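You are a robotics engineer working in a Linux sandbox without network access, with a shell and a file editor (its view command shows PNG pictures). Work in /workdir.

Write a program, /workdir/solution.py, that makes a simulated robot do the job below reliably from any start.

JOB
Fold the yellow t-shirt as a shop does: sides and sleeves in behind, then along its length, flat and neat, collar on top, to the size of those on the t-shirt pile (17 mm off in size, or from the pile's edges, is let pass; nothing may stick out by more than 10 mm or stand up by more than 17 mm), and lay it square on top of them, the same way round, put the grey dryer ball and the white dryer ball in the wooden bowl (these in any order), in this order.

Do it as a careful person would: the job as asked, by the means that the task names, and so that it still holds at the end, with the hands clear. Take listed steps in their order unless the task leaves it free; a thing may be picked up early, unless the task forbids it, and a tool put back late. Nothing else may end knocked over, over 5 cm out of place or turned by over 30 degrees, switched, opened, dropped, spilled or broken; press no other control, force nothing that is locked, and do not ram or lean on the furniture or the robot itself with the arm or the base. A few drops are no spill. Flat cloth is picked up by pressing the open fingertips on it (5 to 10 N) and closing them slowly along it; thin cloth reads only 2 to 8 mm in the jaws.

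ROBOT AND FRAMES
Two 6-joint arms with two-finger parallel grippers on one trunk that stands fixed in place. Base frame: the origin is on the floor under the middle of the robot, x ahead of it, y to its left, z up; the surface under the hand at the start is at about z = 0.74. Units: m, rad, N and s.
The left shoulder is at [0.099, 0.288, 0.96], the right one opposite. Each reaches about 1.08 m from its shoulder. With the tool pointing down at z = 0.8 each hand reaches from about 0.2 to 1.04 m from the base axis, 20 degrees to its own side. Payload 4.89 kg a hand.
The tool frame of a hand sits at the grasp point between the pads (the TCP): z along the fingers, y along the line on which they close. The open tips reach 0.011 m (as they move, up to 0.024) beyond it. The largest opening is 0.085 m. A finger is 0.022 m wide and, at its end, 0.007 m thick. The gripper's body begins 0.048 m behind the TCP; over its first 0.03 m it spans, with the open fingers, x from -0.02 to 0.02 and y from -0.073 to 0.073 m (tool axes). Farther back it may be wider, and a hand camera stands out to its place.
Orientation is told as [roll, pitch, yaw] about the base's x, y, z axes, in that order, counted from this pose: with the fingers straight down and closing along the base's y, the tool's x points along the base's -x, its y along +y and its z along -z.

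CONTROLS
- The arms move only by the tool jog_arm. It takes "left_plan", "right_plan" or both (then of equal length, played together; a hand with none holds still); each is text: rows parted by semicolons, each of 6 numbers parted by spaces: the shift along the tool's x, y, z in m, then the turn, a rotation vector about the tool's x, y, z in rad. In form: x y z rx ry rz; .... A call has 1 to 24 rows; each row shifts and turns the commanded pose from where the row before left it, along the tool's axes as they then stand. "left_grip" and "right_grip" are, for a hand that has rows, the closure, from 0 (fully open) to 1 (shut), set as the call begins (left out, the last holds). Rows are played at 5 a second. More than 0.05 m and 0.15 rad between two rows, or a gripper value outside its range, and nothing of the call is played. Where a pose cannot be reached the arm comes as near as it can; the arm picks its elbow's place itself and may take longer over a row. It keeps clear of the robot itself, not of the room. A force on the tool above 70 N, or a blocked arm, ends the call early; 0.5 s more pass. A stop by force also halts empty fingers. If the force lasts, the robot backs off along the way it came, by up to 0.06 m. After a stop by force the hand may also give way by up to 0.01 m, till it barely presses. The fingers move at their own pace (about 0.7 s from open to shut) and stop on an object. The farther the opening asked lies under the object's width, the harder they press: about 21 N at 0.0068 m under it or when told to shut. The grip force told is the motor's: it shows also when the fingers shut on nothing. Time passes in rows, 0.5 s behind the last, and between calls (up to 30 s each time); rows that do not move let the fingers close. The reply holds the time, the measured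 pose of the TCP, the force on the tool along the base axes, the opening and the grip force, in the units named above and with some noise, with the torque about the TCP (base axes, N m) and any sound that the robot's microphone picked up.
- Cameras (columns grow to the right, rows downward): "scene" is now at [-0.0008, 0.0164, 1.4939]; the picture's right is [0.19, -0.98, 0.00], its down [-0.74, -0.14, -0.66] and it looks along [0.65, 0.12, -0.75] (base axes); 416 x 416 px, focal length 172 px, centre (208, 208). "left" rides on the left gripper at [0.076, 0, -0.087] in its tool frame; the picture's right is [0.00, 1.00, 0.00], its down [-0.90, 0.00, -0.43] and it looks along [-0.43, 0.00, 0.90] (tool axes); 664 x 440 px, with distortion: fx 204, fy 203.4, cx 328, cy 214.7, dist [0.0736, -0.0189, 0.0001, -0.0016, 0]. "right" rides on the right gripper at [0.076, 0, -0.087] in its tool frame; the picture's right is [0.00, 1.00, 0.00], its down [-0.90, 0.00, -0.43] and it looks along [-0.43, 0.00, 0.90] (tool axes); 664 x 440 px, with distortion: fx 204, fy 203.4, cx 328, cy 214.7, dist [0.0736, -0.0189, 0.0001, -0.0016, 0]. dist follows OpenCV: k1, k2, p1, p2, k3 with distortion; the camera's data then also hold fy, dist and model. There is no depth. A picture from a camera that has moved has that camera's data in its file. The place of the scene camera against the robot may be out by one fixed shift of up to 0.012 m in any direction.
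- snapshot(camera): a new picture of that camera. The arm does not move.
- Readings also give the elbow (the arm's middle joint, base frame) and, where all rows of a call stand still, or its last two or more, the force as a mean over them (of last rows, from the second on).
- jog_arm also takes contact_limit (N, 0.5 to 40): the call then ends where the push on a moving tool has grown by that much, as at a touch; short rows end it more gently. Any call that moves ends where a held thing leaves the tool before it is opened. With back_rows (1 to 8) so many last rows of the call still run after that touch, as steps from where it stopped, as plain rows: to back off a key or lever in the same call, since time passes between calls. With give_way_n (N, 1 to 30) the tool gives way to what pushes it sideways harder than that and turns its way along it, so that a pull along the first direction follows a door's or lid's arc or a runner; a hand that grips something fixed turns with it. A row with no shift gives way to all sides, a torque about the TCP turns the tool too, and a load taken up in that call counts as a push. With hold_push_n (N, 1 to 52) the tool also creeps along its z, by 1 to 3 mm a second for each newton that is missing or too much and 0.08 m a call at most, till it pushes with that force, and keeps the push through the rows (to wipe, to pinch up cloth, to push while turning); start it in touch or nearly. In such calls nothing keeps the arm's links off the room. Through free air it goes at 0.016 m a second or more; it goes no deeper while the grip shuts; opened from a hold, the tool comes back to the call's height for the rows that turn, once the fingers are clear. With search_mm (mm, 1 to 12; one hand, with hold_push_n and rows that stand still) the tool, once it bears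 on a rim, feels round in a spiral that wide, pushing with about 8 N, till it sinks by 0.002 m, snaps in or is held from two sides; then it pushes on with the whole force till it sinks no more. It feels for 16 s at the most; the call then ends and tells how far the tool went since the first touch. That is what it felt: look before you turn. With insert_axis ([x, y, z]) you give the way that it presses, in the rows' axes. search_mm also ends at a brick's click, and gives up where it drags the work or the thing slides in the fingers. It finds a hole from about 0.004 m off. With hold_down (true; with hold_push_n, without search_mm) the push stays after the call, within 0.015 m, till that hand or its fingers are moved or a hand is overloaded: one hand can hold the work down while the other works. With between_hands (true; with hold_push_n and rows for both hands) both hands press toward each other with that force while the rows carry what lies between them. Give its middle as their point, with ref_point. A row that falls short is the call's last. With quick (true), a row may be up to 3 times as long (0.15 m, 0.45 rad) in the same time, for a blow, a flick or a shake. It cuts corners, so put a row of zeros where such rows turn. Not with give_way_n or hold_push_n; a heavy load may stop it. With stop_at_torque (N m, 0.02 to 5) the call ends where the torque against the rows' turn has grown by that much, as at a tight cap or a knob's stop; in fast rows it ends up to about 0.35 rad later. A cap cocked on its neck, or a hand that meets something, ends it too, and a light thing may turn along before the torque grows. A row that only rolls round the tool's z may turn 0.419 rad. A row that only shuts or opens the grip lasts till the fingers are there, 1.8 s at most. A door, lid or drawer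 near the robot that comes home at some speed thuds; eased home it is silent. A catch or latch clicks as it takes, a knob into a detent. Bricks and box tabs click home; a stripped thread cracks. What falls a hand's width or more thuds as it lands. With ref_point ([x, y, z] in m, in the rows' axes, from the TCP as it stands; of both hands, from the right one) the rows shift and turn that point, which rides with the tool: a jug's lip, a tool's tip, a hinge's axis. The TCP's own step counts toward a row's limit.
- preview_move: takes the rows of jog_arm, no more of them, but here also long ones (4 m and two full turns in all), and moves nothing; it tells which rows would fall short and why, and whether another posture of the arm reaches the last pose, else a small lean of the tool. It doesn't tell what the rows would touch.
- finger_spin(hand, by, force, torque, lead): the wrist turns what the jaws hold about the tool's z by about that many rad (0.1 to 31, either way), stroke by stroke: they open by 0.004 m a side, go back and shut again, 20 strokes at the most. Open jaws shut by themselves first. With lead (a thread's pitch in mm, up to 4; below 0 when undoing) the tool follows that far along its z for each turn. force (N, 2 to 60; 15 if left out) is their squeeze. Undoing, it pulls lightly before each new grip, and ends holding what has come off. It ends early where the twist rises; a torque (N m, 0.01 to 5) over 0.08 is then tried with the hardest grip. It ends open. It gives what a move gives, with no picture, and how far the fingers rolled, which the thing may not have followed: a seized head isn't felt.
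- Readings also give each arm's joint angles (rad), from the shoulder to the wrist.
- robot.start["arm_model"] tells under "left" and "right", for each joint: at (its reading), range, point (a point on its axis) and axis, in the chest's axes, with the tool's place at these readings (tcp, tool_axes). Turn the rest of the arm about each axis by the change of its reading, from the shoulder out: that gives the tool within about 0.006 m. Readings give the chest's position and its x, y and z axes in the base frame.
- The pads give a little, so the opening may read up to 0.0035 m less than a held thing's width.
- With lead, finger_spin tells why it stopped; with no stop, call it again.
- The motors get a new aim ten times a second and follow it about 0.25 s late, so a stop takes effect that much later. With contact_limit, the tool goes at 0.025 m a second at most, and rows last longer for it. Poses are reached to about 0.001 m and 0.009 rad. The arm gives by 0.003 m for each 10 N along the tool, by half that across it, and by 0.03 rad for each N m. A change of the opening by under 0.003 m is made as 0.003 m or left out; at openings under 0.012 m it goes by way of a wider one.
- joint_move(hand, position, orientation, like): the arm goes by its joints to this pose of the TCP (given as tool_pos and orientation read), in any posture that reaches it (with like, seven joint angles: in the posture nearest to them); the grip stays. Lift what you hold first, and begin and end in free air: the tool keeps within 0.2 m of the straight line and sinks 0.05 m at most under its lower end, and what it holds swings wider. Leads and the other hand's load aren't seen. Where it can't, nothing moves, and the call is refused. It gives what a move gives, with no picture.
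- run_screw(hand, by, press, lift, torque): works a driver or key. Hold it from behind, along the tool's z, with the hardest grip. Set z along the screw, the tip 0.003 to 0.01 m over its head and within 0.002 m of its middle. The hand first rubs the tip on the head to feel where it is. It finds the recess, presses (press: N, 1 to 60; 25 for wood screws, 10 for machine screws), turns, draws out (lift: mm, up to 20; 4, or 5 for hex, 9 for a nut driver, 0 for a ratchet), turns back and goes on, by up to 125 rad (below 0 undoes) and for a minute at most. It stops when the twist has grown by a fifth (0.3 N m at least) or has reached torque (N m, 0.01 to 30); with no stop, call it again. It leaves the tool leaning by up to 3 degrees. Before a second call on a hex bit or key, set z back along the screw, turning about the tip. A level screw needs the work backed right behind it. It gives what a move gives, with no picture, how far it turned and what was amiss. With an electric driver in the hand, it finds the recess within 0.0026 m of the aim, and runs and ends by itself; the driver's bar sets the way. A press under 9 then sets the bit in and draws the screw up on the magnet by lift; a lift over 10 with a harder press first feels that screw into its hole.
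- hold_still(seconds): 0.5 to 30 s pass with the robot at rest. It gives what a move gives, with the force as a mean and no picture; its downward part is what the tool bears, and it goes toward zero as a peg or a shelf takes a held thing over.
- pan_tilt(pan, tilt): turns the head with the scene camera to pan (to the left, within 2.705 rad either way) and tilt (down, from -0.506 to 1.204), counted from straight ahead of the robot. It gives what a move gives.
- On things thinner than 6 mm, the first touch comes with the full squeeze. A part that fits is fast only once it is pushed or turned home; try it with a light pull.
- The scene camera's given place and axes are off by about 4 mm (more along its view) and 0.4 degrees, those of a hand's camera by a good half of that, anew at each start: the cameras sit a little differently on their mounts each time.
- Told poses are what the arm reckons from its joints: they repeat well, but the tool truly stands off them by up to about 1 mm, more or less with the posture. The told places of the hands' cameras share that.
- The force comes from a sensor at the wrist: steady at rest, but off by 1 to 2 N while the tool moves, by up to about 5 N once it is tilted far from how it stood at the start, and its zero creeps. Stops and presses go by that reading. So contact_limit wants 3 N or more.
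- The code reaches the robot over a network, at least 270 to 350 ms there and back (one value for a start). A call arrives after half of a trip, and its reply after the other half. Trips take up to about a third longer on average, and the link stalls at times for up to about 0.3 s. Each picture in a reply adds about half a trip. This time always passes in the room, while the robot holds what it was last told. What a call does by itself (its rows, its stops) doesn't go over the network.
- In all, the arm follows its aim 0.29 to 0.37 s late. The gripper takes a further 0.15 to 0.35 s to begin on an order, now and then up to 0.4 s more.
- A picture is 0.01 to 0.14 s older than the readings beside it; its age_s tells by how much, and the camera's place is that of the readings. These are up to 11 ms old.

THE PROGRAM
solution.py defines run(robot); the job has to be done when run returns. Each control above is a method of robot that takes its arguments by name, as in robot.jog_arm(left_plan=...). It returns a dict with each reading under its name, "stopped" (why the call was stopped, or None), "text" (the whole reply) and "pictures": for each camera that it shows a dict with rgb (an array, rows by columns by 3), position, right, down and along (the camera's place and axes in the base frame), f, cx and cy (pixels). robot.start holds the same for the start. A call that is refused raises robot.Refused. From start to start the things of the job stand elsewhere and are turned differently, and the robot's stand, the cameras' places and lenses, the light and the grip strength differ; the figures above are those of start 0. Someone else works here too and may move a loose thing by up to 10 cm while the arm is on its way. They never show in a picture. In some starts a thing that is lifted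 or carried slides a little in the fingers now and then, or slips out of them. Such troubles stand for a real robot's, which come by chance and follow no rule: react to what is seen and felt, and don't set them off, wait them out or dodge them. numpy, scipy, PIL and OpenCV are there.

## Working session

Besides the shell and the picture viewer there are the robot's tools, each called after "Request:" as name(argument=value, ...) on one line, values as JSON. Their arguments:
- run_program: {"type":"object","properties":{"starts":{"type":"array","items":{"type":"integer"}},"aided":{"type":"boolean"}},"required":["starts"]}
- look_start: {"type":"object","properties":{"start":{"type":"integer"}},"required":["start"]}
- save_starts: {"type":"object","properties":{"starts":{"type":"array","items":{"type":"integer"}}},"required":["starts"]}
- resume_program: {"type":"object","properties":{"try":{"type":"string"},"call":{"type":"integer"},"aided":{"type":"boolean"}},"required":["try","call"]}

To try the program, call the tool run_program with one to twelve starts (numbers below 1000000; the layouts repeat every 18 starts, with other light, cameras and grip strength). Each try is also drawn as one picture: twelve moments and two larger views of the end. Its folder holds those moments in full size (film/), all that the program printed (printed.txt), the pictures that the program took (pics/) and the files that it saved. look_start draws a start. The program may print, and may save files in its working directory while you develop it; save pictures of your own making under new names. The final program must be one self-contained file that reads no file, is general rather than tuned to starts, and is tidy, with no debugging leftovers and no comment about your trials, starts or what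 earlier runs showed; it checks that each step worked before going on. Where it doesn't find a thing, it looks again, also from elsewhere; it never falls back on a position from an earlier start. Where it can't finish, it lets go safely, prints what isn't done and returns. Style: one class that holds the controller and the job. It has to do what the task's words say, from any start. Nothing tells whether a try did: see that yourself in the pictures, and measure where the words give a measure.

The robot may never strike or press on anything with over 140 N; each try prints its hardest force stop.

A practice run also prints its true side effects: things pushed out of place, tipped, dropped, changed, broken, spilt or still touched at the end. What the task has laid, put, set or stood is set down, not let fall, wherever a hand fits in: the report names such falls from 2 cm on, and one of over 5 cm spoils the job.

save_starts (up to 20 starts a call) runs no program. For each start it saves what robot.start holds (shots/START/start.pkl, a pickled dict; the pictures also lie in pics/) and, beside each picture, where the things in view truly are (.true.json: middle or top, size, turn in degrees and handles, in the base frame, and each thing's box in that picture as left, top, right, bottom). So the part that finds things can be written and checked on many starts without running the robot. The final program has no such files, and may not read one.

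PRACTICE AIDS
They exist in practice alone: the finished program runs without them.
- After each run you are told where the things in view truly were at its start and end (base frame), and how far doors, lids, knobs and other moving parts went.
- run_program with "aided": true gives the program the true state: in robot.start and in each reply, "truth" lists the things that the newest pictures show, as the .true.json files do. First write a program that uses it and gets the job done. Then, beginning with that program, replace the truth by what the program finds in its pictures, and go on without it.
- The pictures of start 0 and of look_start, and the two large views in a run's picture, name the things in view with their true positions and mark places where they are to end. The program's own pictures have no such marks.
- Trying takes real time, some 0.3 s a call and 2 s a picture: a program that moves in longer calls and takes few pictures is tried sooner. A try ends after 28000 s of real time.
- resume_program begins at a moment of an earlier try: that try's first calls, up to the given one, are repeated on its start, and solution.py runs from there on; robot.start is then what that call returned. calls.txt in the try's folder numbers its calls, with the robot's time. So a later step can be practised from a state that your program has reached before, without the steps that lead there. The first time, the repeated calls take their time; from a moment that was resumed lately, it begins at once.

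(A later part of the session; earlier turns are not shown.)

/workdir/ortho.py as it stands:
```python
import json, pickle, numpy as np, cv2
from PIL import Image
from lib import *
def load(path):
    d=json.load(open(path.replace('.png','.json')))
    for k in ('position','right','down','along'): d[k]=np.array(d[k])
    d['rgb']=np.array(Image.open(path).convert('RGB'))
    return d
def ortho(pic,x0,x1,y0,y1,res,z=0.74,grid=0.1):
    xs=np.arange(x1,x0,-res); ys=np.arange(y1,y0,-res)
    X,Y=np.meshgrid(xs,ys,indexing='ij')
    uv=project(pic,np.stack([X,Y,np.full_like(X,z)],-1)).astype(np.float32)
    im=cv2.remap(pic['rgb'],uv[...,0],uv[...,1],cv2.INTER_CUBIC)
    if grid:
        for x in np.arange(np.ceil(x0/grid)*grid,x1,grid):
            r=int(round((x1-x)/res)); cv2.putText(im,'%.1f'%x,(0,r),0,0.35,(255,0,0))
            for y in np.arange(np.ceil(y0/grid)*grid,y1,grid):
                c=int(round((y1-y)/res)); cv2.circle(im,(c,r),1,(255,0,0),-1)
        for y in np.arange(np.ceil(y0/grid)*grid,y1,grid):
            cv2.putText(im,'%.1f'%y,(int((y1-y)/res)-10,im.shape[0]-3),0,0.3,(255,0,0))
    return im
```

```bash
cd /workdir; cat src/f_balls.py; cat src/y_exp.py; cat src/p_probe.py; cat src/x_layouts.py; cat mock.py
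```

```text
    # ---- The balls ----

    def ball_poses(self, hand, place, height, opening, across=None):
        """Poses that have a ball at this place and height between the fingertips, best first.

        The fingers close along the given line, or else where they keep farthest from other things.
        """
        yaws = np.arange(-6, 7) * np.pi / 6 if across is None else wrapped(angle_of(across) + np.array([0.5, -0.5]) * np.pi)
        turns, tcp, axes = self.turned_poses(yaws, opening)
        poses = np.c_[np.r_[place, self.table + height] - BALL_DEPTH * axes[:, :, 2] - tcp, turns[:, 3:]]
        fingers = place + 0.05 * np.stack([axes[:, :2, 1], -axes[:, :2, 1]])
        room = np.min([distance_to(thing, fingers).min(0) for thing in self.things.values()], 0)
        cost = norm(poses[:, 4:]) + 2 * np.abs(axes[:, 2, 1]) - 20 * np.minimum(room, 0.03) + 0.05 * np.abs(poses[:, 3] - self.aim[hand][3])
        good = (self.posture(hand, poses, opening)[0] > 0.004) & (self.posture(hand, poses + RAISE, opening)[0] > 0.004)
        good &= norm(poses[:, 4:]) < 0.6
        return poses[good][np.argsort(cost[good])]

    def reaches(self, hand, name):
        """Whether a hand can handle a ball at the place of a thing."""
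        thing = self.things.pop(name)
        poses = self.ball_poses(hand, thing.middle, BALL_RADIUS + BOWL_FLOOR, JAW)
        self.things[name] = thing
        return len(poses) > 10

    def free_spot(self, name, hands, avoid=None):
        """The nearest free place for a ball that these hands reach."""
        others = [thing for other, thing in self.things.items() if other != name] + ([avoid] if avoid else [])
        spots = level_grid(self.bounds[0] + 0.12, self.bounds[1] - [0.22, 0.2], 0.02, 0)[..., :2].reshape(-1, 2)
        spots = spots[np.min([distance_to(thing, spots) for thing in others], 0) > 0.07]
        for hand in hands:
            poses = np.c_[spots, np.tile([self.table + 0.12, 0, 0, 0], (len(spots), 1))]
            spots = spots[self.posture(hand, poses, JAW)[0] > -0.01 if len(hands) == 1 else self.posture(hand, poses, JAW)[0] > 0.01]
        if not len(spots):
            raise Halted('there is no free place for a ball')
        return spots[norm(spots - self.things[name].middle).argmin()]

    def pick_ball(self, name, hand):
        """Look at a ball from over it till it is found under the hand, then grip and lift it."""
        ball = self.things.pop(name)
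        try:
            for _ in range(4):
                if not any(self.reach(hand, pose + RAISE, JAW) for pose in self.ball_poses(hand, ball.middle, BALL_RADIUS, JAW)[:8]):
                    raise Halted('a ball is out of reach')
                seen = [seen for seen in self.balls_in(self.picture(hand), ball.middle, 0.13)
                        if all(distance_to(thing, seen.middle) > 0 for thing in self.things.values())]
                if not seen:
                    raise Halted('a ball is not where it was')
                before, ball = ball, min(seen, key=lambda seen: norm(seen.middle - ball.middle))
                if norm(ball.middle - before.middle) < 0.015:
                    break
            self.shift([hand], np.r_[ball.middle - before.middle, -0.6 * RAISE[2]], 0.04, JAW)
            self.shift([hand], [0, 0, -0.4 * RAISE[2]], 0.02, JAW, contact_limit=8)
            rise = np.diff([self.finger_drop(self.frame[hand][1], opening) for opening in (BALL_GRIP, JAW)])[0]
            self.shift([hand], [0, 0, rise], 0.03, BALL_GRIP, rest=3)
            self.shift([hand], RAISE[:3], 0.03, BALL_GRIP)
            self.check_ball_held(hand)
        except Halted:
            self.things[name] = ball
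            raise

    def check_ball_held(self, hand):
        if self.reply[hand + '_grip_width'] < BALL_GRIP + 0.003:
            raise Halted('the ball is not in the hand')

    def set_ball_down(self, hand, place, floor, across=None):
        """Lower the ball in a hand till it touches down, let go of it and lift the hand."""
        poses = self.ball_poses(hand, place, floor + BALL_RADIUS, BALL_GRIP, across)
        if not any(self.reach(hand, pose + RAISE, BALL_GRIP) for pose in poses[:8]):
            raise Halted('the place for a ball is out of reach')
        self.check_ball_held(hand)
        self.shift([hand], [0, 0, -0.55 * RAISE[2]], 0.04, BALL_GRIP)
        self.release_ball(hand, 0.45 * RAISE[2] + 0.004)

    def release_ball(self, hand, depth):
        try:
            self.shift([hand], [0, 0, -depth], 0.01, BALL_GRIP, contact_limit=4)
        except Halted as touch:
            self.note('touch', touch)
        rise = np.diff([self.finger_drop(self.frame[hand][1], opening) for opening in (BALL_LOOSE, BALL_GRIP)])[0]
        self.shift([hand], [0, 0, rise + 0.001], 0.03, BALL_LOOSE, rest=3)
        self.shift([hand], RAISE[:3], 0.03, BALL_LOOSE)

    def move_ball(self, name, hands, avoid=None):
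        """Move a ball with the first of these hands to a free place that they all reach."""
        ball, spot = self.things[name], self.free_spot(name, hands, avoid)
        self.pick_ball(name, hands[0])
        self.set_ball_down(hands[0], spot, 0.0)
        self.things[name] = ball._replace(middle=spot)

    def put_ball_in_bowl(self, name, hand):
        """Set a ball down in the bowl, at one side of it, opposite a ball that is there."""
        self.pick_ball(name, hand)
        picture = self.see('bowl', self.bowl_in, 0.085, hands=[hand], opening=BALL_GRIP)
        bowl = self.things.pop('bowl')
        try:
            inside = self.balls_in(picture, bowl.middle, 0.045, True)
            side = unit(bowl.middle - (inside[0].middle if inside else self.arms[hand].base[:2]))
            place = inside[0].middle + 0.052 * side if inside else bowl.middle + 0.024 * side
            offset = min((place - bowl.middle) @ side, 0.04)
            self.note('bowl', bowl.middle, 'inside', [b.middle for b in inside], 'offset', offset)
            self.set_ball_down(hand, bowl.middle + max(offset, 0.018) * side, BOWL_FLOOR, left_of(side))
        finally:
            self.things['bowl'] = bowl

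    def hands_for(self, name):
        """The hands that reach a ball, those that also reach the bowl first."""
        hands = sorted((hand for hand in HANDS[::-1] if self.reaches(hand, name)), key=lambda hand: not self.reaches(hand, 'bowl'))
        if not hands:
            raise Halted('a ball is out of reach')
        return hands

    def clear_work_place(self, work_place):
        for name in BALLS:
            if distance_to(work_place, self.things[name].middle) < BALL_RADIUS:
                self.move_ball(name, [hand for hand in HANDS[::-1] if self.reaches(hand, name)][:1], work_place)

    def fill_bowl(self):
        """Put both balls in the bowl, by way of the table where no one hand reaches a ball and the bowl."""
        for name in [name for name in BALLS if name in self.things]:
            hand = self.hands_for(name)[0]
            if not self.reaches(hand, 'bowl'):
                self.move_ball(name, [hand, HANDS[hand == 'left']])
                hand = HANDS[hand == 'left']
            self.put_ball_in_bowl(name, hand)
        picture = self.see('bowl', self.bowl_in, 0.1)
        return len(self.balls_in(picture, self.things['bowl'].middle, 0.05, True))

import os, re, time
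class Exp(ShirtJob):
    def P(self, *a): print(*a, file=self.out, flush=True)
    def jog(self, rows, opening, options):
        try: super().jog(rows, opening, options)
        finally:
            L = self.reply
            self.P('[%.0f] t %s n%d o%.3f' % (time.time()-self.t0, L['time_s'], len(next(iter(rows.values()))), opening), (L['stopped'] or '')[:70],
                   *[f"|{h[0]} {np.round(self.aim[h], 3).tolist()} F{L[h+'_wrist_force'][2]} w{L[h+'_grip_width']}" for h in rows], *[l[:200] for l in L['text'].split('\n') if 'short by' in l])
    def look(self, region, hand=None):
        pic = super().look(region, hand)
        self.shots += 1; self.last_hand = self.robot.last
        return pic
    def pair(self):
        h = self.last_hand; right = self.frame[h][1][:, 1]
        for d in (0.09, -0.09):
            goal = {h: self.aim[h] + np.r_[d*right, 0, 0, 0]}
            way = self.plan([Leg(goal, 0.1, JAW, 1, True)], self.aim)[0]
            if way:
                self.play(way); self.P('PAIR'); return self.robot.snapshot(camera=h)
    def fold_side(self, *a): self.pair(); super().fold_side(*a)
    def fold_onto_pile(self, *a): self.pair(); super().fold_onto_pile(*a); self.pair()
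    def setup(self, start):
        self.t0 = time.time(); self.shots = 0
        C = [t for t in self.robot.start['truth'] if t['name'] == 'yellow t-shirt'][0]['centre']
        n, self.front, yc, bowl, pile, balls = min(LAYOUTS.items(), key=lambda kv: np.hypot(kv[0][0]-C[0]*1000, kv[0][1]-C[1]*1000))[1]
        self.things = {'bowl': Thing(np.array(bowl), AHEAD, np.zeros(2), 0.074, 0.788),
                       'pile': Thing(np.array(pile[:2]), heading(np.radians(pile[2])), np.array([0.1145, 0.0945]), 0.0, 0.782)}
        for k, b in zip(('grey', 'white'), balls): self.things[k] = Thing(np.array(b), AHEAD, np.zeros(2), 0.03, 0.795)
        self.hem = self.work_place(); self.V = VARIANTS[start]; self.P('layout', n, 'hem', self.hem, self.V)
        return np.array(C[:2]) + 0.13*heading(np.arange(8)*np.pi/4)
    def side_view(self):
        pile = self.things['pile']; p = pile.middle + [0, 0.13]
        for hand in HANDS:
            goals = self.settle({hand: np.r_[p, self.table+0.12, -np.pi/2, 0, 0.9], HANDS[hand == 'left']: self.parked(HANDS[hand == 'left'], p)}, self.aim, JAW)[0]
            way = goals and self.route(goals, JAW)
            if way:
                self.play(way); self.shift([hand], [0, 0, 0], 0.1, JAW); return self.robot.snapshot(camera=hand)
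    def push_test(self):
        pile = self.things['pile']; p = pile.middle - left_of(pile.axis)*0.125 + 0.03*pile.axis
        goals = self.settle({'right': np.r_[p, self.table+0.12, 0, 0, 0], 'left': self.parked('left', p)}, self.aim, 0.0)[0]
        self.play(self.route(goals, 0.0)); self.shift(['right'], [0, 0, -0.115], 0.04, 0.0)
        try: self.shift(['right'], np.r_[left_of(pile.axis)*0.065, 0], 0.01, 0.0, contact_limit=15)
        except Halted as e: self.P('push', e)
        self.P(self.reply['right_wrist_force'])
        self.shift(['right'], np.r_[-left_of(pile.axis)*0.02, 0], 0.02, 0.0); self.shift(['right'], [0, 0, 0.12], 0.04, 0.0)
        self.look(pile.middle + 0.17*heading(np.arange(8)*np.pi/4))
    def job(self, start):
        try:
            shirt = self.spread_shirt(self.setup(start))
            self.fold_onto_pile(*self.fold_sides(shirt))
        except Halted as e: self.P('HALT', e)
        if self.V['push']: self.push_test()
class Spy:
    def __init__(s, robot, out): s.r = robot; s.out = out; s.start = robot.start; s.Refused = robot.Refused
    def __getattr__(s, k): return getattr(s.r, k)
    def snapshot(s, camera):
        r = s.r.snapshot(camera=camera); s.last = camera
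        for t in r.get('truth', []):
            if t['name'] == 'yellow t-shirt': print('  PIC', camera, 'top', t['top_z'], 'own', t['own_corners'], 'neck', t['neck'], 'corners', t['corners'], file=s.out, flush=True)
            if 'folded' in t['name']: print('      ', t['name'], t['centre'], t['yaw'], file=s.out, flush=True)
        return r
STARTS = [0, 18, 12, 30, 16, 34, 15, 33, 11, 17, 6, 4]
VARIANTS = {s: dict(side=False, lobe=0.02, pulls=0, hem='vvu'[i % 3], spread=i % 2 == 0, shake=False,
                    tilt=(0.7, 0.35)[i//2 % 2], gather=(0.04, 0.03)[i//4 % 2], short=(0.015, 0.012)[i//4 % 2],
                    tilt3=(0.55, 0.25)[i % 2], drag3=0.03, out=(0.2, 0.4)[i//2 % 2], gather3=(0.045, 0.035)[i//4 % 2], push=False) for i, s in enumerate(STARTS)}
def run(robot):
    out = open('log.txt', 'w'); c = Exp(Spy(robot, out)); c.out = out
    try: c.job(int(re.findall(r'\d+', os.getcwd())[-1]))
    except Exception:
        import traceback; c.P(traceback.format_exc())

import os, re, json
class Probe(ShirtJob):
    def overlook(self, x, ys, height):
        wanted = {hand: np.r_[x, y, self.table + height, 0, 0, 0] for hand, y in zip(HANDS, ys)}
        goals = self.settle(wanted, self.aim, JAW)[0]
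        self.play(self.route(goals, JAW) + self.plan([Leg(goals, 0.1, JAW, 0, True)], goals)[0])
        return [self.robot.snapshot(camera=hand)['pictures'][hand] for hand in HANDS]
def run(robot):
    c = Probe(robot)
    C = [t for t in robot.start['truth'] if t['name'] == 'yellow t-shirt'][0]['centre']
    n, front, yc, bowl, pile, balls = min(LAYOUTS.items(), key=lambda kv: np.hypot(kv[0][0]-C[0]*1000, kv[0][1]-C[1]*1000))[1]
    c.overlook(0.45, (0.25, -0.35), 0.5)
    c.overlook(front + 0.33, (yc + 0.35, yc - 0.35), 0.42)
    ring = heading(np.arange(8) * np.pi / 4)
    for p, r in ((balls[0], 0.1), (balls[1], 0.1), (pile[:2], 0.19), (bowl, 0.12)):
        try: c.look(np.array(p) + r * ring)
        except Halted as e: print(e)

LAYOUTS = {(494, 420): (0, 0.3, 0.03, (0.662, 0.4), (0.473, -0.317, 0.0), [(0.778, -0.198), (0.672, -0.347)]), (354, 384): (1, 0.19, 0.03, (0.628, 0.461), (0.367, -0.388, 6), [(0.479, -0.232), (0.608, -0.27)]), (611, 424): (2, 0.44, -0.02, (0.843, 0.452), (0.606, -0.427, 6.0), [(0.925, -0.195), (0.864, -0.4)]), (321, 374): (3, 0.19, -0.07, (0.542, 0.274), (0.379, -0.399, 2.0), [(0.693, -0.32), (0.641, -0.406)]), (574, 255): (4, 0.4, -0.08, (0.796, 0.45), (0.574, -0.441, -4.0), [(0.782, -0.323), (0.837, -0.48)]), (651, 487): (5, 0.48, 0.08, (0.896, 0.532), (0.65, -0.3, 0), [(0.928, -0.128), (0.901, -0.276)]), (354, 476): (6, 0.19, 0.03, (0.592, 0.304), (0.358, -0.367, 4.0), [(0.597, -0.302), (0.677, -0.347)]), (409, 11): (7, 0.24, -0.42, (0.577, 0.045), (0.419, -0.775, 12.0), [(0.721, -0.731), (0.624, -0.74)]), (475, 352): (8, 0.3, 0.02, (0.662, 0.345), (0.464, -0.299, 10.0), [(0.763, -0.246), (0.696, -0.382)]), (639, 383): (9, 0.45, -0.07, (0.843, 0.313), (0.62, -0.427, -9.0), [(0.948, -0.212), (0.889, -0.429)]), (592, 344): (10, 0.4, -0.07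, (0.784, 0.364), (0.563, -0.463, -2.0), [(0.855, -0.326), (0.767, -0.392)]), (578, 351): (11, 0.4, -0.03, (0.744, 0.371), (0.576, -0.378, 0.0), [(0.875, -0.294), (0.771, -0.487)]), (477, 449): (12, 0.29, 0.03, (0.694, 0.431), (0.456, -0.371, 0.0), [(0.694, -0.265), (0.758, -0.379)]), (610, -50): (13, 0.45, -0.42, (0.851, 0.019), (0.62, -0.8, 0), [(0.812, -0.723), (0.809, -0.824)]), (616, 309): (14, 0.44, -0.01, (0.839, 0.501), (0.623, -0.435, -4.0), [(0.788, -0.236), (0.906, -0.439)]), (473, 453): (15, 0.29, 0.03, (0.678, 0.358), (0.457, -0.317, 1.0), [(0.725, -0.271), (0.676, -0.406)]), (545, 489): (16, 0.35, 0.06, (0.742, 0.362), (0.516, -0.314, 0.0), [(0.84, -0.097), (0.728, -0.309)]), (735, 302): (17, 0.54, 0.0, (0.96, 0.426), (0.723, -0.332, -3.0), [(0.923, -0.341), (0.916, -0.441)])}
import sys, pickle, json, glob, time, numpy as np, cv2
src=open(sys.argv[1] if len(sys.argv)>2 else 'solution.py').read(); exec(src)
from ortho import load
from lastpics import hand_pics
class Mock:
    class Refused(Exception): pass
    def __init__(s,n):
        s.start=pickle.load(open(f'shots/{n%18}/start.pkl','rb')); T={}
        for f in glob.glob(f'shots/{n%18}/pics/*.true.json'):
            d=json.load(open(f)); d=d if isinstance(d,list) else d.get('things',d)
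            for t in d: T.setdefault(t['name'],t)
        s.start['truth']=list(T.values()); s.T=T; s.t=0
        s.pose={h:(np.array(s.start[h+'_tool_pos']),Rotation.from_euler('xyz',s.start[h+'_orientation']).as_matrix()@TOOL_DOWN) for h in HANDS}
        s.w=dict.fromkeys(HANDS,0.085); s.poly=None
    def jog_arm(s,**k):
        n=0
        for h in HANDS:
            if h+'_plan' in k:
                rows=np.array([[float(v) for v in r.split()] for r in k[h+'_plan'].split(';')]); assert n in (0,len(rows)) and len(rows)<=24; n=len(rows)
                f=3 if k.get('quick') else 1
                assert norm(rows[:,:3]).max()<=0.05*f and norm(rows[:,3:]).max()<=0.15*f,(norm(rows[:,:3]).max(),norm(rows[:,3:]).max())
                p,R=s.pose[h]
                for r in rows: p=p+R@r[:3]; R=R@Rotation.from_rotvec(r[3:]).as_matrix()
                s.pose[h]=p,R
                if h+'_grip' in k: s.w[h]=max(0.004,0.085*(1-k[h+'_grip']))
        s.t+=0.2*n+0.9; out=dict(stopped=None,text='',time_s=round(s.t,1))
        for h in HANDS:
            p,R=s.pose[h]; low=p[2]-ShirtJob.finger_drop(R,s.w[h])
            out.update({h+'_tool_pos':p.tolist(),h+'_orientation':Rotation.from_matrix(R@TOOL_DOWN).as_euler('xyz').tolist(),h+'_wrist_force':[0,0,round(max(0,(0.7425-low)/0.0003),1)],h+'_grip_width':round(s.w[h],4)})
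        return out
    def snapshot(s,camera):
        pic=dict(s.start['pictures'][camera]); R0=Rotation.from_euler('xyz',s.start[camera+'_orientation']).as_matrix()@TOOL_DOWN; p,R=s.pose[camera]
        pic['position']=p+R@R0.T@(np.array(pic['position'])-s.start[camera+'_tool_pos'])
        for a in ('right','down','along'): pic[a]=R@R0.T@np.array(pic[a])
        im=np.zeros_like(pic['rgb']); im[:]=(120,135,150)
        for poly,col in s.poly:
            cv2.fillPoly(im,[np.int32(project(pic,np.c_[poly,np.full(len(poly),0.745)])*8)],col,cv2.LINE_AA,3)
        pic['rgb']=im; s.t+=0.6; s.last=camera
        return dict(pictures={camera:pic})
Y=(215,200,70)
class M(Exp):
    def real(s,k,run='010',start=55):
        pic=load(hand_pics(f'runs/{run}_start{start}')[k]); return s.outline(pic,[0.45,0.15]).edge
    def put(s,e,red=None): s.robot.poly=[(e,Y)]+([(red+0.025*heading(np.arange(12)*np.pi/6),(220,60,60))] if red is not None else [])
    def setup(s,n):
        r=super().setup(n); e=s.real(0); s.put(e-e.mean(0)+r.mean(0)); return r
    def drag_out(s,sh):
        r=super().drag_out(sh); e=s.real(1,start=30); e=e[e[:,1]<0.44]; e=e-e[e[:,1].argmax()]; s.put(e@[heading(0.12),left_of(heading(0.12))]+r[0]); return r
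    def lay_by_ends(s,sh):
        r=super().lay_by_ends(sh); s.put(s.real(2)-[0.62,0.03]+s.hem+[0.31,0]); return r
    def lay_by_side(s,sh,side):
        r=super().lay_by_side(sh,side); s.put(s.hem+s.pattern[:,::-1],s.hem+[0.28,0]); return r
    def lay_by_shoulders(s,sh,side):
        r=super().lay_by_shoulders(sh,side); s.put(s.real(3)-[0.62,0.03]+s.hem+[0.33,0]); return r
    def lay_by_hem(s,sh):
        r=super().lay_by_hem(sh); e=s.real(4); s.put((e-[0.735,0.06])*[-1,1]+s.hem,s.hem+[0.28,0]); return r
    def pull_sleeve(s,sh,side):
        r=super().pull_sleeve(sh,side); s.put(s.hem+s.pattern[:,::-1],s.hem+[0.28,0]); return r
    def fold_side(s,sh,line,out):
        super().fold_side(sh,line,out); e=s.robot.poly[0][0]; s.put(e-np.maximum((e-line[0])@out+0.003,0)[:,None]*out)
    def first_of(s,options,opening=GATHER):
        t=time.process_time()
        for i,o in enumerate(options):
            try: h=super().first_of([o],opening); s.notes.append('%d:%s%.2f/%.1fs'%(i,''.join(x[0] for x in h.hands),h.cost,time.process_time()-t)); return h
            except Halted: pass
        s.notes.append('FAIL'); raise Halted('unreachable')
    def see_shirt(s,e,margin=0.04,height=0.005,hand=None):
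        if height>0.03: s.put(e[[0,1,3,2]])
        return super().see_shirt(e,margin,height,hand)
if __name__=='__main__':
    for n in eval(sys.argv[-1]):
        VARIANTS.setdefault(n,list(VARIANTS.values())[0])
        c=M(Mock(n)); c.out=open(f'v/mock{n}.txt','w'); c.notes=[]; t=time.process_time(); c.job(n)
        print(n,c.hem,'t %.0f cpu %.0f pics %d'%(c.robot.t,time.process_time()-t,c.shots),*c.notes,[l for l in open(f'v/mock{n}.txt') if 'HALT' in l])
```

```bash
cd /workdir; cat src/d_exp.py; cat stages.py endpics.py stereo.py lg.sh
```

```text
    # ---- The job ----

    def work_place(self):
        """Where the middle of the flat shirt's hem is to lie: clear of all things and between the arms."""
        places = np.array([[x, y] for x in max(self.front + 0.03, 0.28) + np.arange(0, 0.11, 0.02)
                           for y in np.arange(-0.3, 0.3, 0.01)])
        points = places[:, None] + self.pattern[::6, ::-1]
        room = np.full(len(places), 0.035)
        for thing in self.things.values():
            offset = (points - thing.middle) @ np.array([thing.axis, left_of(thing.axis)]).T
            room = np.minimum(room, (norm(np.maximum(np.abs(offset) - thing.half, 0)) - thing.radius).min(1))
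        return places[np.argmax(4 * room - 0.6 * np.abs(places[:, 1]) - places[:, 0])]

    def first_of(self, options, opening=GATHER):
        for pinches, stations in options:
            handling = self.plan_handling(pinches, stations, opening)
            if handling:
                return handling
        raise Halted('the shirt is out of reach')

    def drag_out(self, shirt):
        corners, ways = self.corners(shirt.edge)
        options = []
        end = np.array([max(self.front + 0.18, 0.4), self.hem[1] + 0.3]); way = unit([-0.12, 1])
        for index in corners[np.argsort(-(shirt.edge[corners] @ [0.8, -0.6]))]:
            tip = self.tip_pinch(shirt, index)
            for turn in (0, 0.5, -0.5, 1.0, -1.0, 1.57):
                pinch = tip._replace(across=heading(angle_of(tip.across) + turn))
                st = self.lay_stations([pinch.point], [end], way, 0.42, 0.04, 0.0)
                st[1] = st[1]._replace(points=[pinch.point], height=0.36)
                st[-1] = st[-1]._replace(height=0.015)
                options.append(([pinch], st + self.leave_stations(st[-1], way, 0.035, 0.02, 0.03)))
        self.handle(self.first_of(options))
        return np.array([end + 0.03 * way, end - 0.42 * way + 0.13 * AHEAD, end - 0.42 * way - 0.13 * AHEAD])

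    def lay_forward(self, pinches, length, stretch=0.0):
        held = np.array([p.point for p in pinches]); span = norm(held[0] - held[1]) + stretch
        side = np.sign(held[0, 1] - held[1, 1]); options = []
        for x, drag in itertools.product((length + 0.0, length - 0.04), (0.06, 0.0, -0.06)):
            ends = self.hem + x * AHEAD + np.outer([side, -side], LEFT) * span / 2
            st = self.lay_stations(held, ends, AHEAD, length, drag, 0.4)
            options.append((pinches, st + self.leave_stations(st[-1], AHEAD, 0.03, 0.025, 0.02)))
        self.handle(self.first_of(options))
        return self.hem + np.array([[-0.03, 0.2], [-0.03, -0.2], [length + 0.02, 0.25], [length + 0.02, -0.25]])

    def lay_by_ends(self, shirt):
        far = norm(shirt.edge[:, None] - shirt.edge)
        i, j = np.unravel_index(far.argmax(), far.shape)
        i = shirt.edge[:, 1].argmax(); j = far[i].argmax()
        return self.lay_forward([self.tip_pinch(shirt, i), self.tip_pinch(shirt, j)], 0.31, 0.01)

    def lay_by_shoulders(self, shirt, side):
        tip = np.argmin(norm(shirt.edge - shirt.place([side * (CUFF_TOP[0] + 0.01), CUFF_TOP[1] + 0.005])))
        other = np.argmax(shirt.edge @ unit(shirt.place([-side * 0.2, 0.3]) - shirt.place([side * 0.2, 0.33])))
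        pinches = [self.tip_pinch(shirt, i, d) for i, d in ((tip, 0.02), (other, self.V['lobe']))]
        across = left_of(unit(pinches[0].point - pinches[1].point))
        return self.lay_forward([p._replace(across=across) for p in pinches], 0.31, 0.015)

    def lay_by_side(self, shirt, side):
        corner = np.argmax(shirt.edge @ unit(side * shirt.across - shirt.along))
        top = self.edge_along(shirt, shirt.place([side * 0.135, 0.39]), shirt.along) - 0.018 * shirt.along
        pinches = [self.tip_pinch(shirt, corner), Pinch(top, shirt.across)]
        held = np.array([p.point for p in pinches]); out = side * LEFT; options = []
        for turn, drag in itertools.product((0, 0.3, 0.6), (0.05, 0.0)):
            u = heading(-side * turn); out = side * left_of(u)
            ends = self.hem + 0.2 * AHEAD + 0.137 * out + np.outer([-0.5, 0.5], u) * (norm(held[0] - held[1]) + 0.005)
            st = self.lay_stations(held, ends, out, 0.37, drag, 0.4)
            options.append((pinches, st + self.leave_stations(st[-1], out)))
        self.handle(self.first_of(options))
        return self.hem + self.pattern[::8, ::-1]

    def lay_by_hem(self, shirt):
        V = self.V; pinches = []
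        for side in (1, -1):
            out = side * shirt.across; p = shirt.place([side * 0.136, 0.02])
            p = self.edge_along(shirt, p, out) - 0.02 * out
            p = self.edge_along(shirt, p, -shirt.along) + (0.014 if V['hem'] == 'v' else 0.016) * shirt.along
            pinches.append(Pinch(p, out, slide=-0.014 * out) if V['hem'] == 'v' else Pinch(p, shirt.along))
        held = np.array([p.point + p.slide for p in pinches]); span = norm(held[0] - held[1])
        side = np.sign(held[0, 1] - held[1, 1]); apart = np.outer([side, -side], LEFT); options = []
        for drag in (0.06, 0.03, 0.0, -0.03):
            ends = self.hem + 0.016 * AHEAD + apart * span / 2
            st = self.lay_stations(held, ends, -AHEAD, 0.43, drag, 0.0 if V['spread'] else 0.4)
            if V['shake']:
                top = st[3]._replace(step=0.12, rest=0)
                st[4:4] = [top._replace(points=top.points - 0.11 * AHEAD), top, top._replace(points=top.points - 0.11 * AHEAD), top._replace(rest=3)]
            if V['spread']:
                down = st[-1]._replace(height=0.0005)
                wide = down._replace(opening=0.046, step=0.008, rest=1, points=ends + (0.017 * apart if V['hem'] == 'v' else -0.015 * AHEAD))
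                st = st[:-1] + [down, wide, wide._replace(height=0.1, step=0.04, rest=0)]
            else:
                st += self.leave_stations(st[-1], -AHEAD)
            options.append((pinches, st))
        self.handle(self.first_of(options))
        return self.hem + self.pattern[::8, ::-1]

    def sleeve_fault(self, shirt, side):
        zone = (self.pattern[:, 0] * side > 0.165)
        return shirt.miss[zone].max()

    def pull_sleeve(self, shirt, side):
        root = shirt.place([side * 0.146, 0.34]); goal = shirt.place([side * CUFF_TOP[0], CUFF_TOP[1]])
        zone = np.flatnonzero(norm(shirt.edge - root) < 0.14)
        index = zone[np.argmax(shirt.edge[zone] @ unit(goal - root + 0.03 * shirt.along))]
        pinch = self.tip_pinch(shirt, index, 0.012)
        way = unit(goal - root); end = goal - 0.008 * way
        st = [Station([pinch.point], 0.03), Station([end - 0.01 * way], 0.035, lean=0.3 * way), Station([end], 0.004, lean=0.4 * way, step=0.03)]
        handling = self.plan_handling([pinch], st + self.leave_stations(st[-1], way), 0.03)
        if handling: self.handle(handling)
        return shirt.place(self.pattern[::8])

    def spread_shirt(self, expected):
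        dragged, pulls = False, 0
        for _ in range(7):
            shirt = self.fit_pattern(self.see_shirt(expected, 0.025))
            both = lambda point, radius: min(self.shows(shirt, np.multiply(point, [side, 1]), radius) for side in (1, -1))
            hem, neck, top = both(HEM, 0.08), both(NECK_POINT, 0.05), [self.shows(shirt, (side * 0.2, 0.31), 0.09) for side in (1, -1)]
            faults = [self.sleeve_fault(shirt, side) for side in (1, -1)]
            self.P('fit %.2f hem %.2f neck %.2f top %s area %.3f print %d' % (shirt.score, hem, neck, np.round(top, 2), shirt.area, shirt.shows_print), np.round(faults, 3))
            if shirt.score > 1.0 and hem > 0.7 and neck > 0.5 and shirt.shows_print and shirt.along @ AHEAD > 0.75:
                if faults[1] < 0.022 or pulls >= self.V['pulls']:
                    return shirt
                expected, pulls = self.pull_sleeve(shirt, -1), pulls + 1
            elif shirt.score > 0.6 and hem > 0.7:
                expected = self.lay_by_hem(shirt)
            elif shirt.score > 0.5 and max(top) > 0.7:
                expected = (self.lay_by_side if self.V['side'] else self.lay_by_shoulders)(shirt, (1, -1)[np.argmax(top)]); self.V['side'] = False
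            elif dragged:
                expected, dragged = self.lay_by_ends(shirt), False
            else:
                expected, dragged = self.drag_out(shirt), True
        raise Halted('the shirt could not be spread flat')

    def side_line(self, shirt, ends, out):
        """The two ends of a line moved onto the outline's straight edge that runs near it."""
        along = unit(ends[1] - ends[0]); s, d = (shirt.edge - ends[0]) @ along, (shirt.edge - ends[0]) @ out
        keep = (s > 0.02) & (s < norm(ends[1] - ends[0]) - 0.02) & (np.abs(d) < 0.06) & (shirt.normals @ out > 0.5)
        line = np.polyfit(s[keep], d[keep], 1)
        for _ in range(5):
            line = np.polyfit(s[keep], d[keep], 1, w=1 / np.hypot(1, (d[keep] - np.polyval(line, s[keep])) / 0.003))
        self.P('   line', np.round(np.polyval(line, [0, 0.4]), 4), 'dev', np.round(np.percentile(d[keep] - np.polyval(line, s[keep]), [0, 100]), 4))
        return ends + np.outer(np.polyval(line, [0, norm(ends[1] - ends[0])]), out)

    def fold_side(self, shirt, line, out):
        V = self.V; along = unit(line[1] - line[0])
        P = np.array([self.edge_along(shirt, line[0], -along) + 0.014 * along, self.edge_along(shirt, line[1], along) - 0.02 * along])
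        E = P - V['short'] * out; options = []
        for tilt in (V['tilt'], 0.3, 0.0):
            st = [Station(P - 0.025 * out, 0.03), Station(P - 0.09 * out, 0.125), Station(P - 0.16 * out, 0.15, rest=1),
                  Station(E - 0.05 * out, 0.04, lean=tilt * out, step=0.035), Station(E, 0.004, lean=tilt * out, step=0.025)]
            options.append(([Pinch(p, out) for p in P], st + self.leave_stations(st[-1], out, 0.022, 0.035, 0.004)))
        self.handle(self.first_of(options, V['gather']))

    def fold_sides(self, shirt):
        half = 0.097
        right, left = (shirt.place([[side * half, 0.0], [side * half, 0.425]]) for side in (1, -1))
        right, left = sorted([right, left], key=lambda line: line[0, 1])
        v = left_of(unit(left[1] - left[0]))
        region = np.vstack([right, shirt.edge[(shirt.edge - right[0]) @ v > 0]])
        self.fold_side(shirt, right, -v)
        shirt = self.see_shirt(region, 0.025)
        right = self.side_line(shirt, right, -v)
        v = left_of(unit(right[1] - right[0])); left = right + 0.191 * v
        self.fold_side(shirt, left, v)
        shirt = self.see_shirt(np.vstack([right, left]), 0.04)
        right, left = self.side_line(shirt, right, -v), self.side_line(shirt, left, v)
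        self.P('   widths', np.round(norm(right - left), 4))
        return shirt, right, left

    def fold_onto_pile(self, shirt, right, left):
        V = self.V; axis = (right + left) / 2; u = unit(axis[1] - axis[0]); v = left_of(u)
        s = (shirt.edge - axis[0]) @ u
        hem = np.median(s[(shirt.normals @ u < -0.8) & (s < 0.1)]); self.P('   length', round(s.max() - hem, 4))
        middle = axis[0] + u * ((hem + s.max()) / 2 + 0.002)
        P = np.array([self.edge_along(shirt, middle + 0.09 * w, w) - 0.016 * w for w in (v, -v)])
        pile = self.things['pile']; pu = pile.axis; pv = left_of(pu); options = []
        E = pile.middle - pu * (pile.half[0] - 0.018) + np.outer([1, -1], pv) * (norm(P[0] - P[1]) + 0.002) / 2
        h = pile.top - self.table
        for tilt, drag in itertools.product((V['tilt3'], 0.0), (V['drag3'], 0.0, -0.03)):
            st = self.lay_stations(P, E, -pu, 0.21, drag, tilt, h)
            st[0], st[1] = Station(P, 0.04, step=0.03), Station(P, 0.24, step=0.04)
            st[2:4] = [x._replace(step=0.04) for x in st[2:4]]
            st[4], st[5] = st[4]._replace(step=0.03), st[5]._replace(step=0.02, height=h + 0.006)
            options.append(([Pinch(p, u, V['out'] * w) for p, w in zip(P, (v, -v))], st + self.leave_stations(st[-1], -pu, 0.03, 0.04, 0.006)))
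        self.handle(self.first_of(options, V['gather3']))
        box = pile.middle + np.array([a * pu * 0.115 + b * pv * 0.095 for a in (1, -1) for b in (1, -1)])
        self.see_shirt(box, 0.06, h + 0.015)
import sys
from lastpics import *
run=sys.argv[1]; ks=eval(sys.argv[2]); D=dirs(run)
if len(sys.argv)>3: D=[f'runs/{run}_start{s}' for s in eval(sys.argv[3])]
res=float(sys.argv[4]) if len(sys.argv)>4 else 0.0022
ims=[];L=[]
for d in D:
    H=hand_pics(d)
    for k in ks:
        ims.append(crop(H[k],0.29,res) if k<len(H) else np.zeros((10,10,3),np.uint8)); L.append(d[14:]+' #%d'%k)
mont(ims,'v/a.png',cols=len(ks)*max(1,6//len(ks)),labels=L)
import sys
from lastpics import *
run=sys.argv[1]; S=eval(sys.argv[2]); ks=eval(sys.argv[3]); half=float(sys.argv[4]); res=float(sys.argv[5]); ims=[];L=[]
for s in S:
    H=hand_pics(f'runs/{run}_start{s}')
    for k in ks: ims.append(crop(H[k],half,res)); L.append('%d #%d'%(s,k%len(H)))
mont(ims,'v/a.png',cols=int(sys.argv[6]),labels=L)
import sys,re,json
from lastpics import *
exec(open('src/a_head.py').read())
def heights(a,b,mid,half,z0,z1,res=0.001,sig=5):
    s=np.arange(-half,half,res); X,Y=np.meshgrid(mid[0]-s,mid[1]-s,indexing='ij')
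    def hp(p):
        g=p['rgb'].astype(np.float32).mean(2); g=np.log(g+5); return cv2.GaussianBlur(g,(0,0),0.7)-cv2.GaussianBlur(g,(0,0),2.5)
    A,B=hp(a),hp(b); Z=np.arange(z0,z1,0.001); C=[]; G=lambda x:cv2.GaussianBlur(x,(0,0),sig)
    for z in Z:
        P=np.dstack([X,Y,np.full_like(X,z)]); v=[]
        for p,im in ((a,A),(b,B)):
            uv=project(p,P).astype(np.float32); v.append(cv2.remap(im,uv[...,0],uv[...,1],cv2.INTER_CUBIC))
        C.append(G(v[0]*v[1])/np.sqrt(G(v[0]**2)*G(v[1]**2)+1e-12))
    C=np.array(C); H=Z[C.argmax(0)]; H=cv2.medianBlur(H.astype(np.float32),5)
    uv=project(a,np.dstack([X,Y,H])).astype(np.float32); rgb=cv2.remap(a['rgb'],uv[...,0],uv[...,1],cv2.INTER_LINEAR)
    return H,C.max(0),rgb,X,Y
def pile_of(d):
    m=re.findall(r'folded blue t-shirt \[([^\]]*)\] (\S+)',open(d+'/log.txt').read())[-1]
    return np.array(eval(m[0]))[:2],np.radians(float(m[1])+90)
def show(d,k,onpile,res=0.001):
    Hs=hand_pics(d); a,b=load(Hs[k]),load(Hs[k+1]); base=0.782 if onpile else 0.74
    v,u=np.nonzero(yellow(a['rgb'])); P=on_plane(a,np.c_[u,v][::7],base+0.01); mid=(P.max(0)+P.min(0))/2; half=0.15 if onpile else 0.24
    if onpile: mid,ang=pile_of(d)
    H,c,rgb,X,Y=heights(a,b,mid,half,base-0.005,base+0.06,res,0.005/res)
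    flat=cv2.remap(a['rgb'],*project(a,np.dstack([X,Y,np.full_like(X,base+0.014)])).astype(np.float32).transpose(2,0,1),cv2.INTER_LINEAR)
    col=cv2.applyColorMap(np.uint8(np.clip((H-base)/0.04,0,1)*255),cv2.COLORMAP_JET)[...,::-1].copy(); col[(yellow(flat)==0)|(c<0.25)]=0
    if onpile:
        u=heading(ang); box=np.array([mid+i*u*0.1145+j*left_of(u)*0.0945 for i,j in ((1,1),(1,-1),(-1,-1),(-1,1))])
        for im in (col,flat): cv2.polylines(im,[np.int32((mid+half-box)[:,::-1]/res)],True,(255,255,255) if im is col else (0,0,0),1)
    return flat,col
if __name__=='__main__':
    run=sys.argv[1]; ims=[];L=[]
    for s in eval(sys.argv[2]):
        for k,onp in eval(sys.argv[3]):
            ims+=list(show(f'runs/{run}_start{s}',k,onp,float(sys.argv[4]))); L+=['%d %d'%(s,k),'0..40mm']
    mont(ims,'v/a.png',cols=int(sys.argv[5]),labels=L)
#!/bin/bash
sed 's/F\[[^]]*, \([^],]*\)\]/F\1/g' runs/$1_start$2/log.txt | sed -n "$3p" | cut -c1-${4:-200}
```

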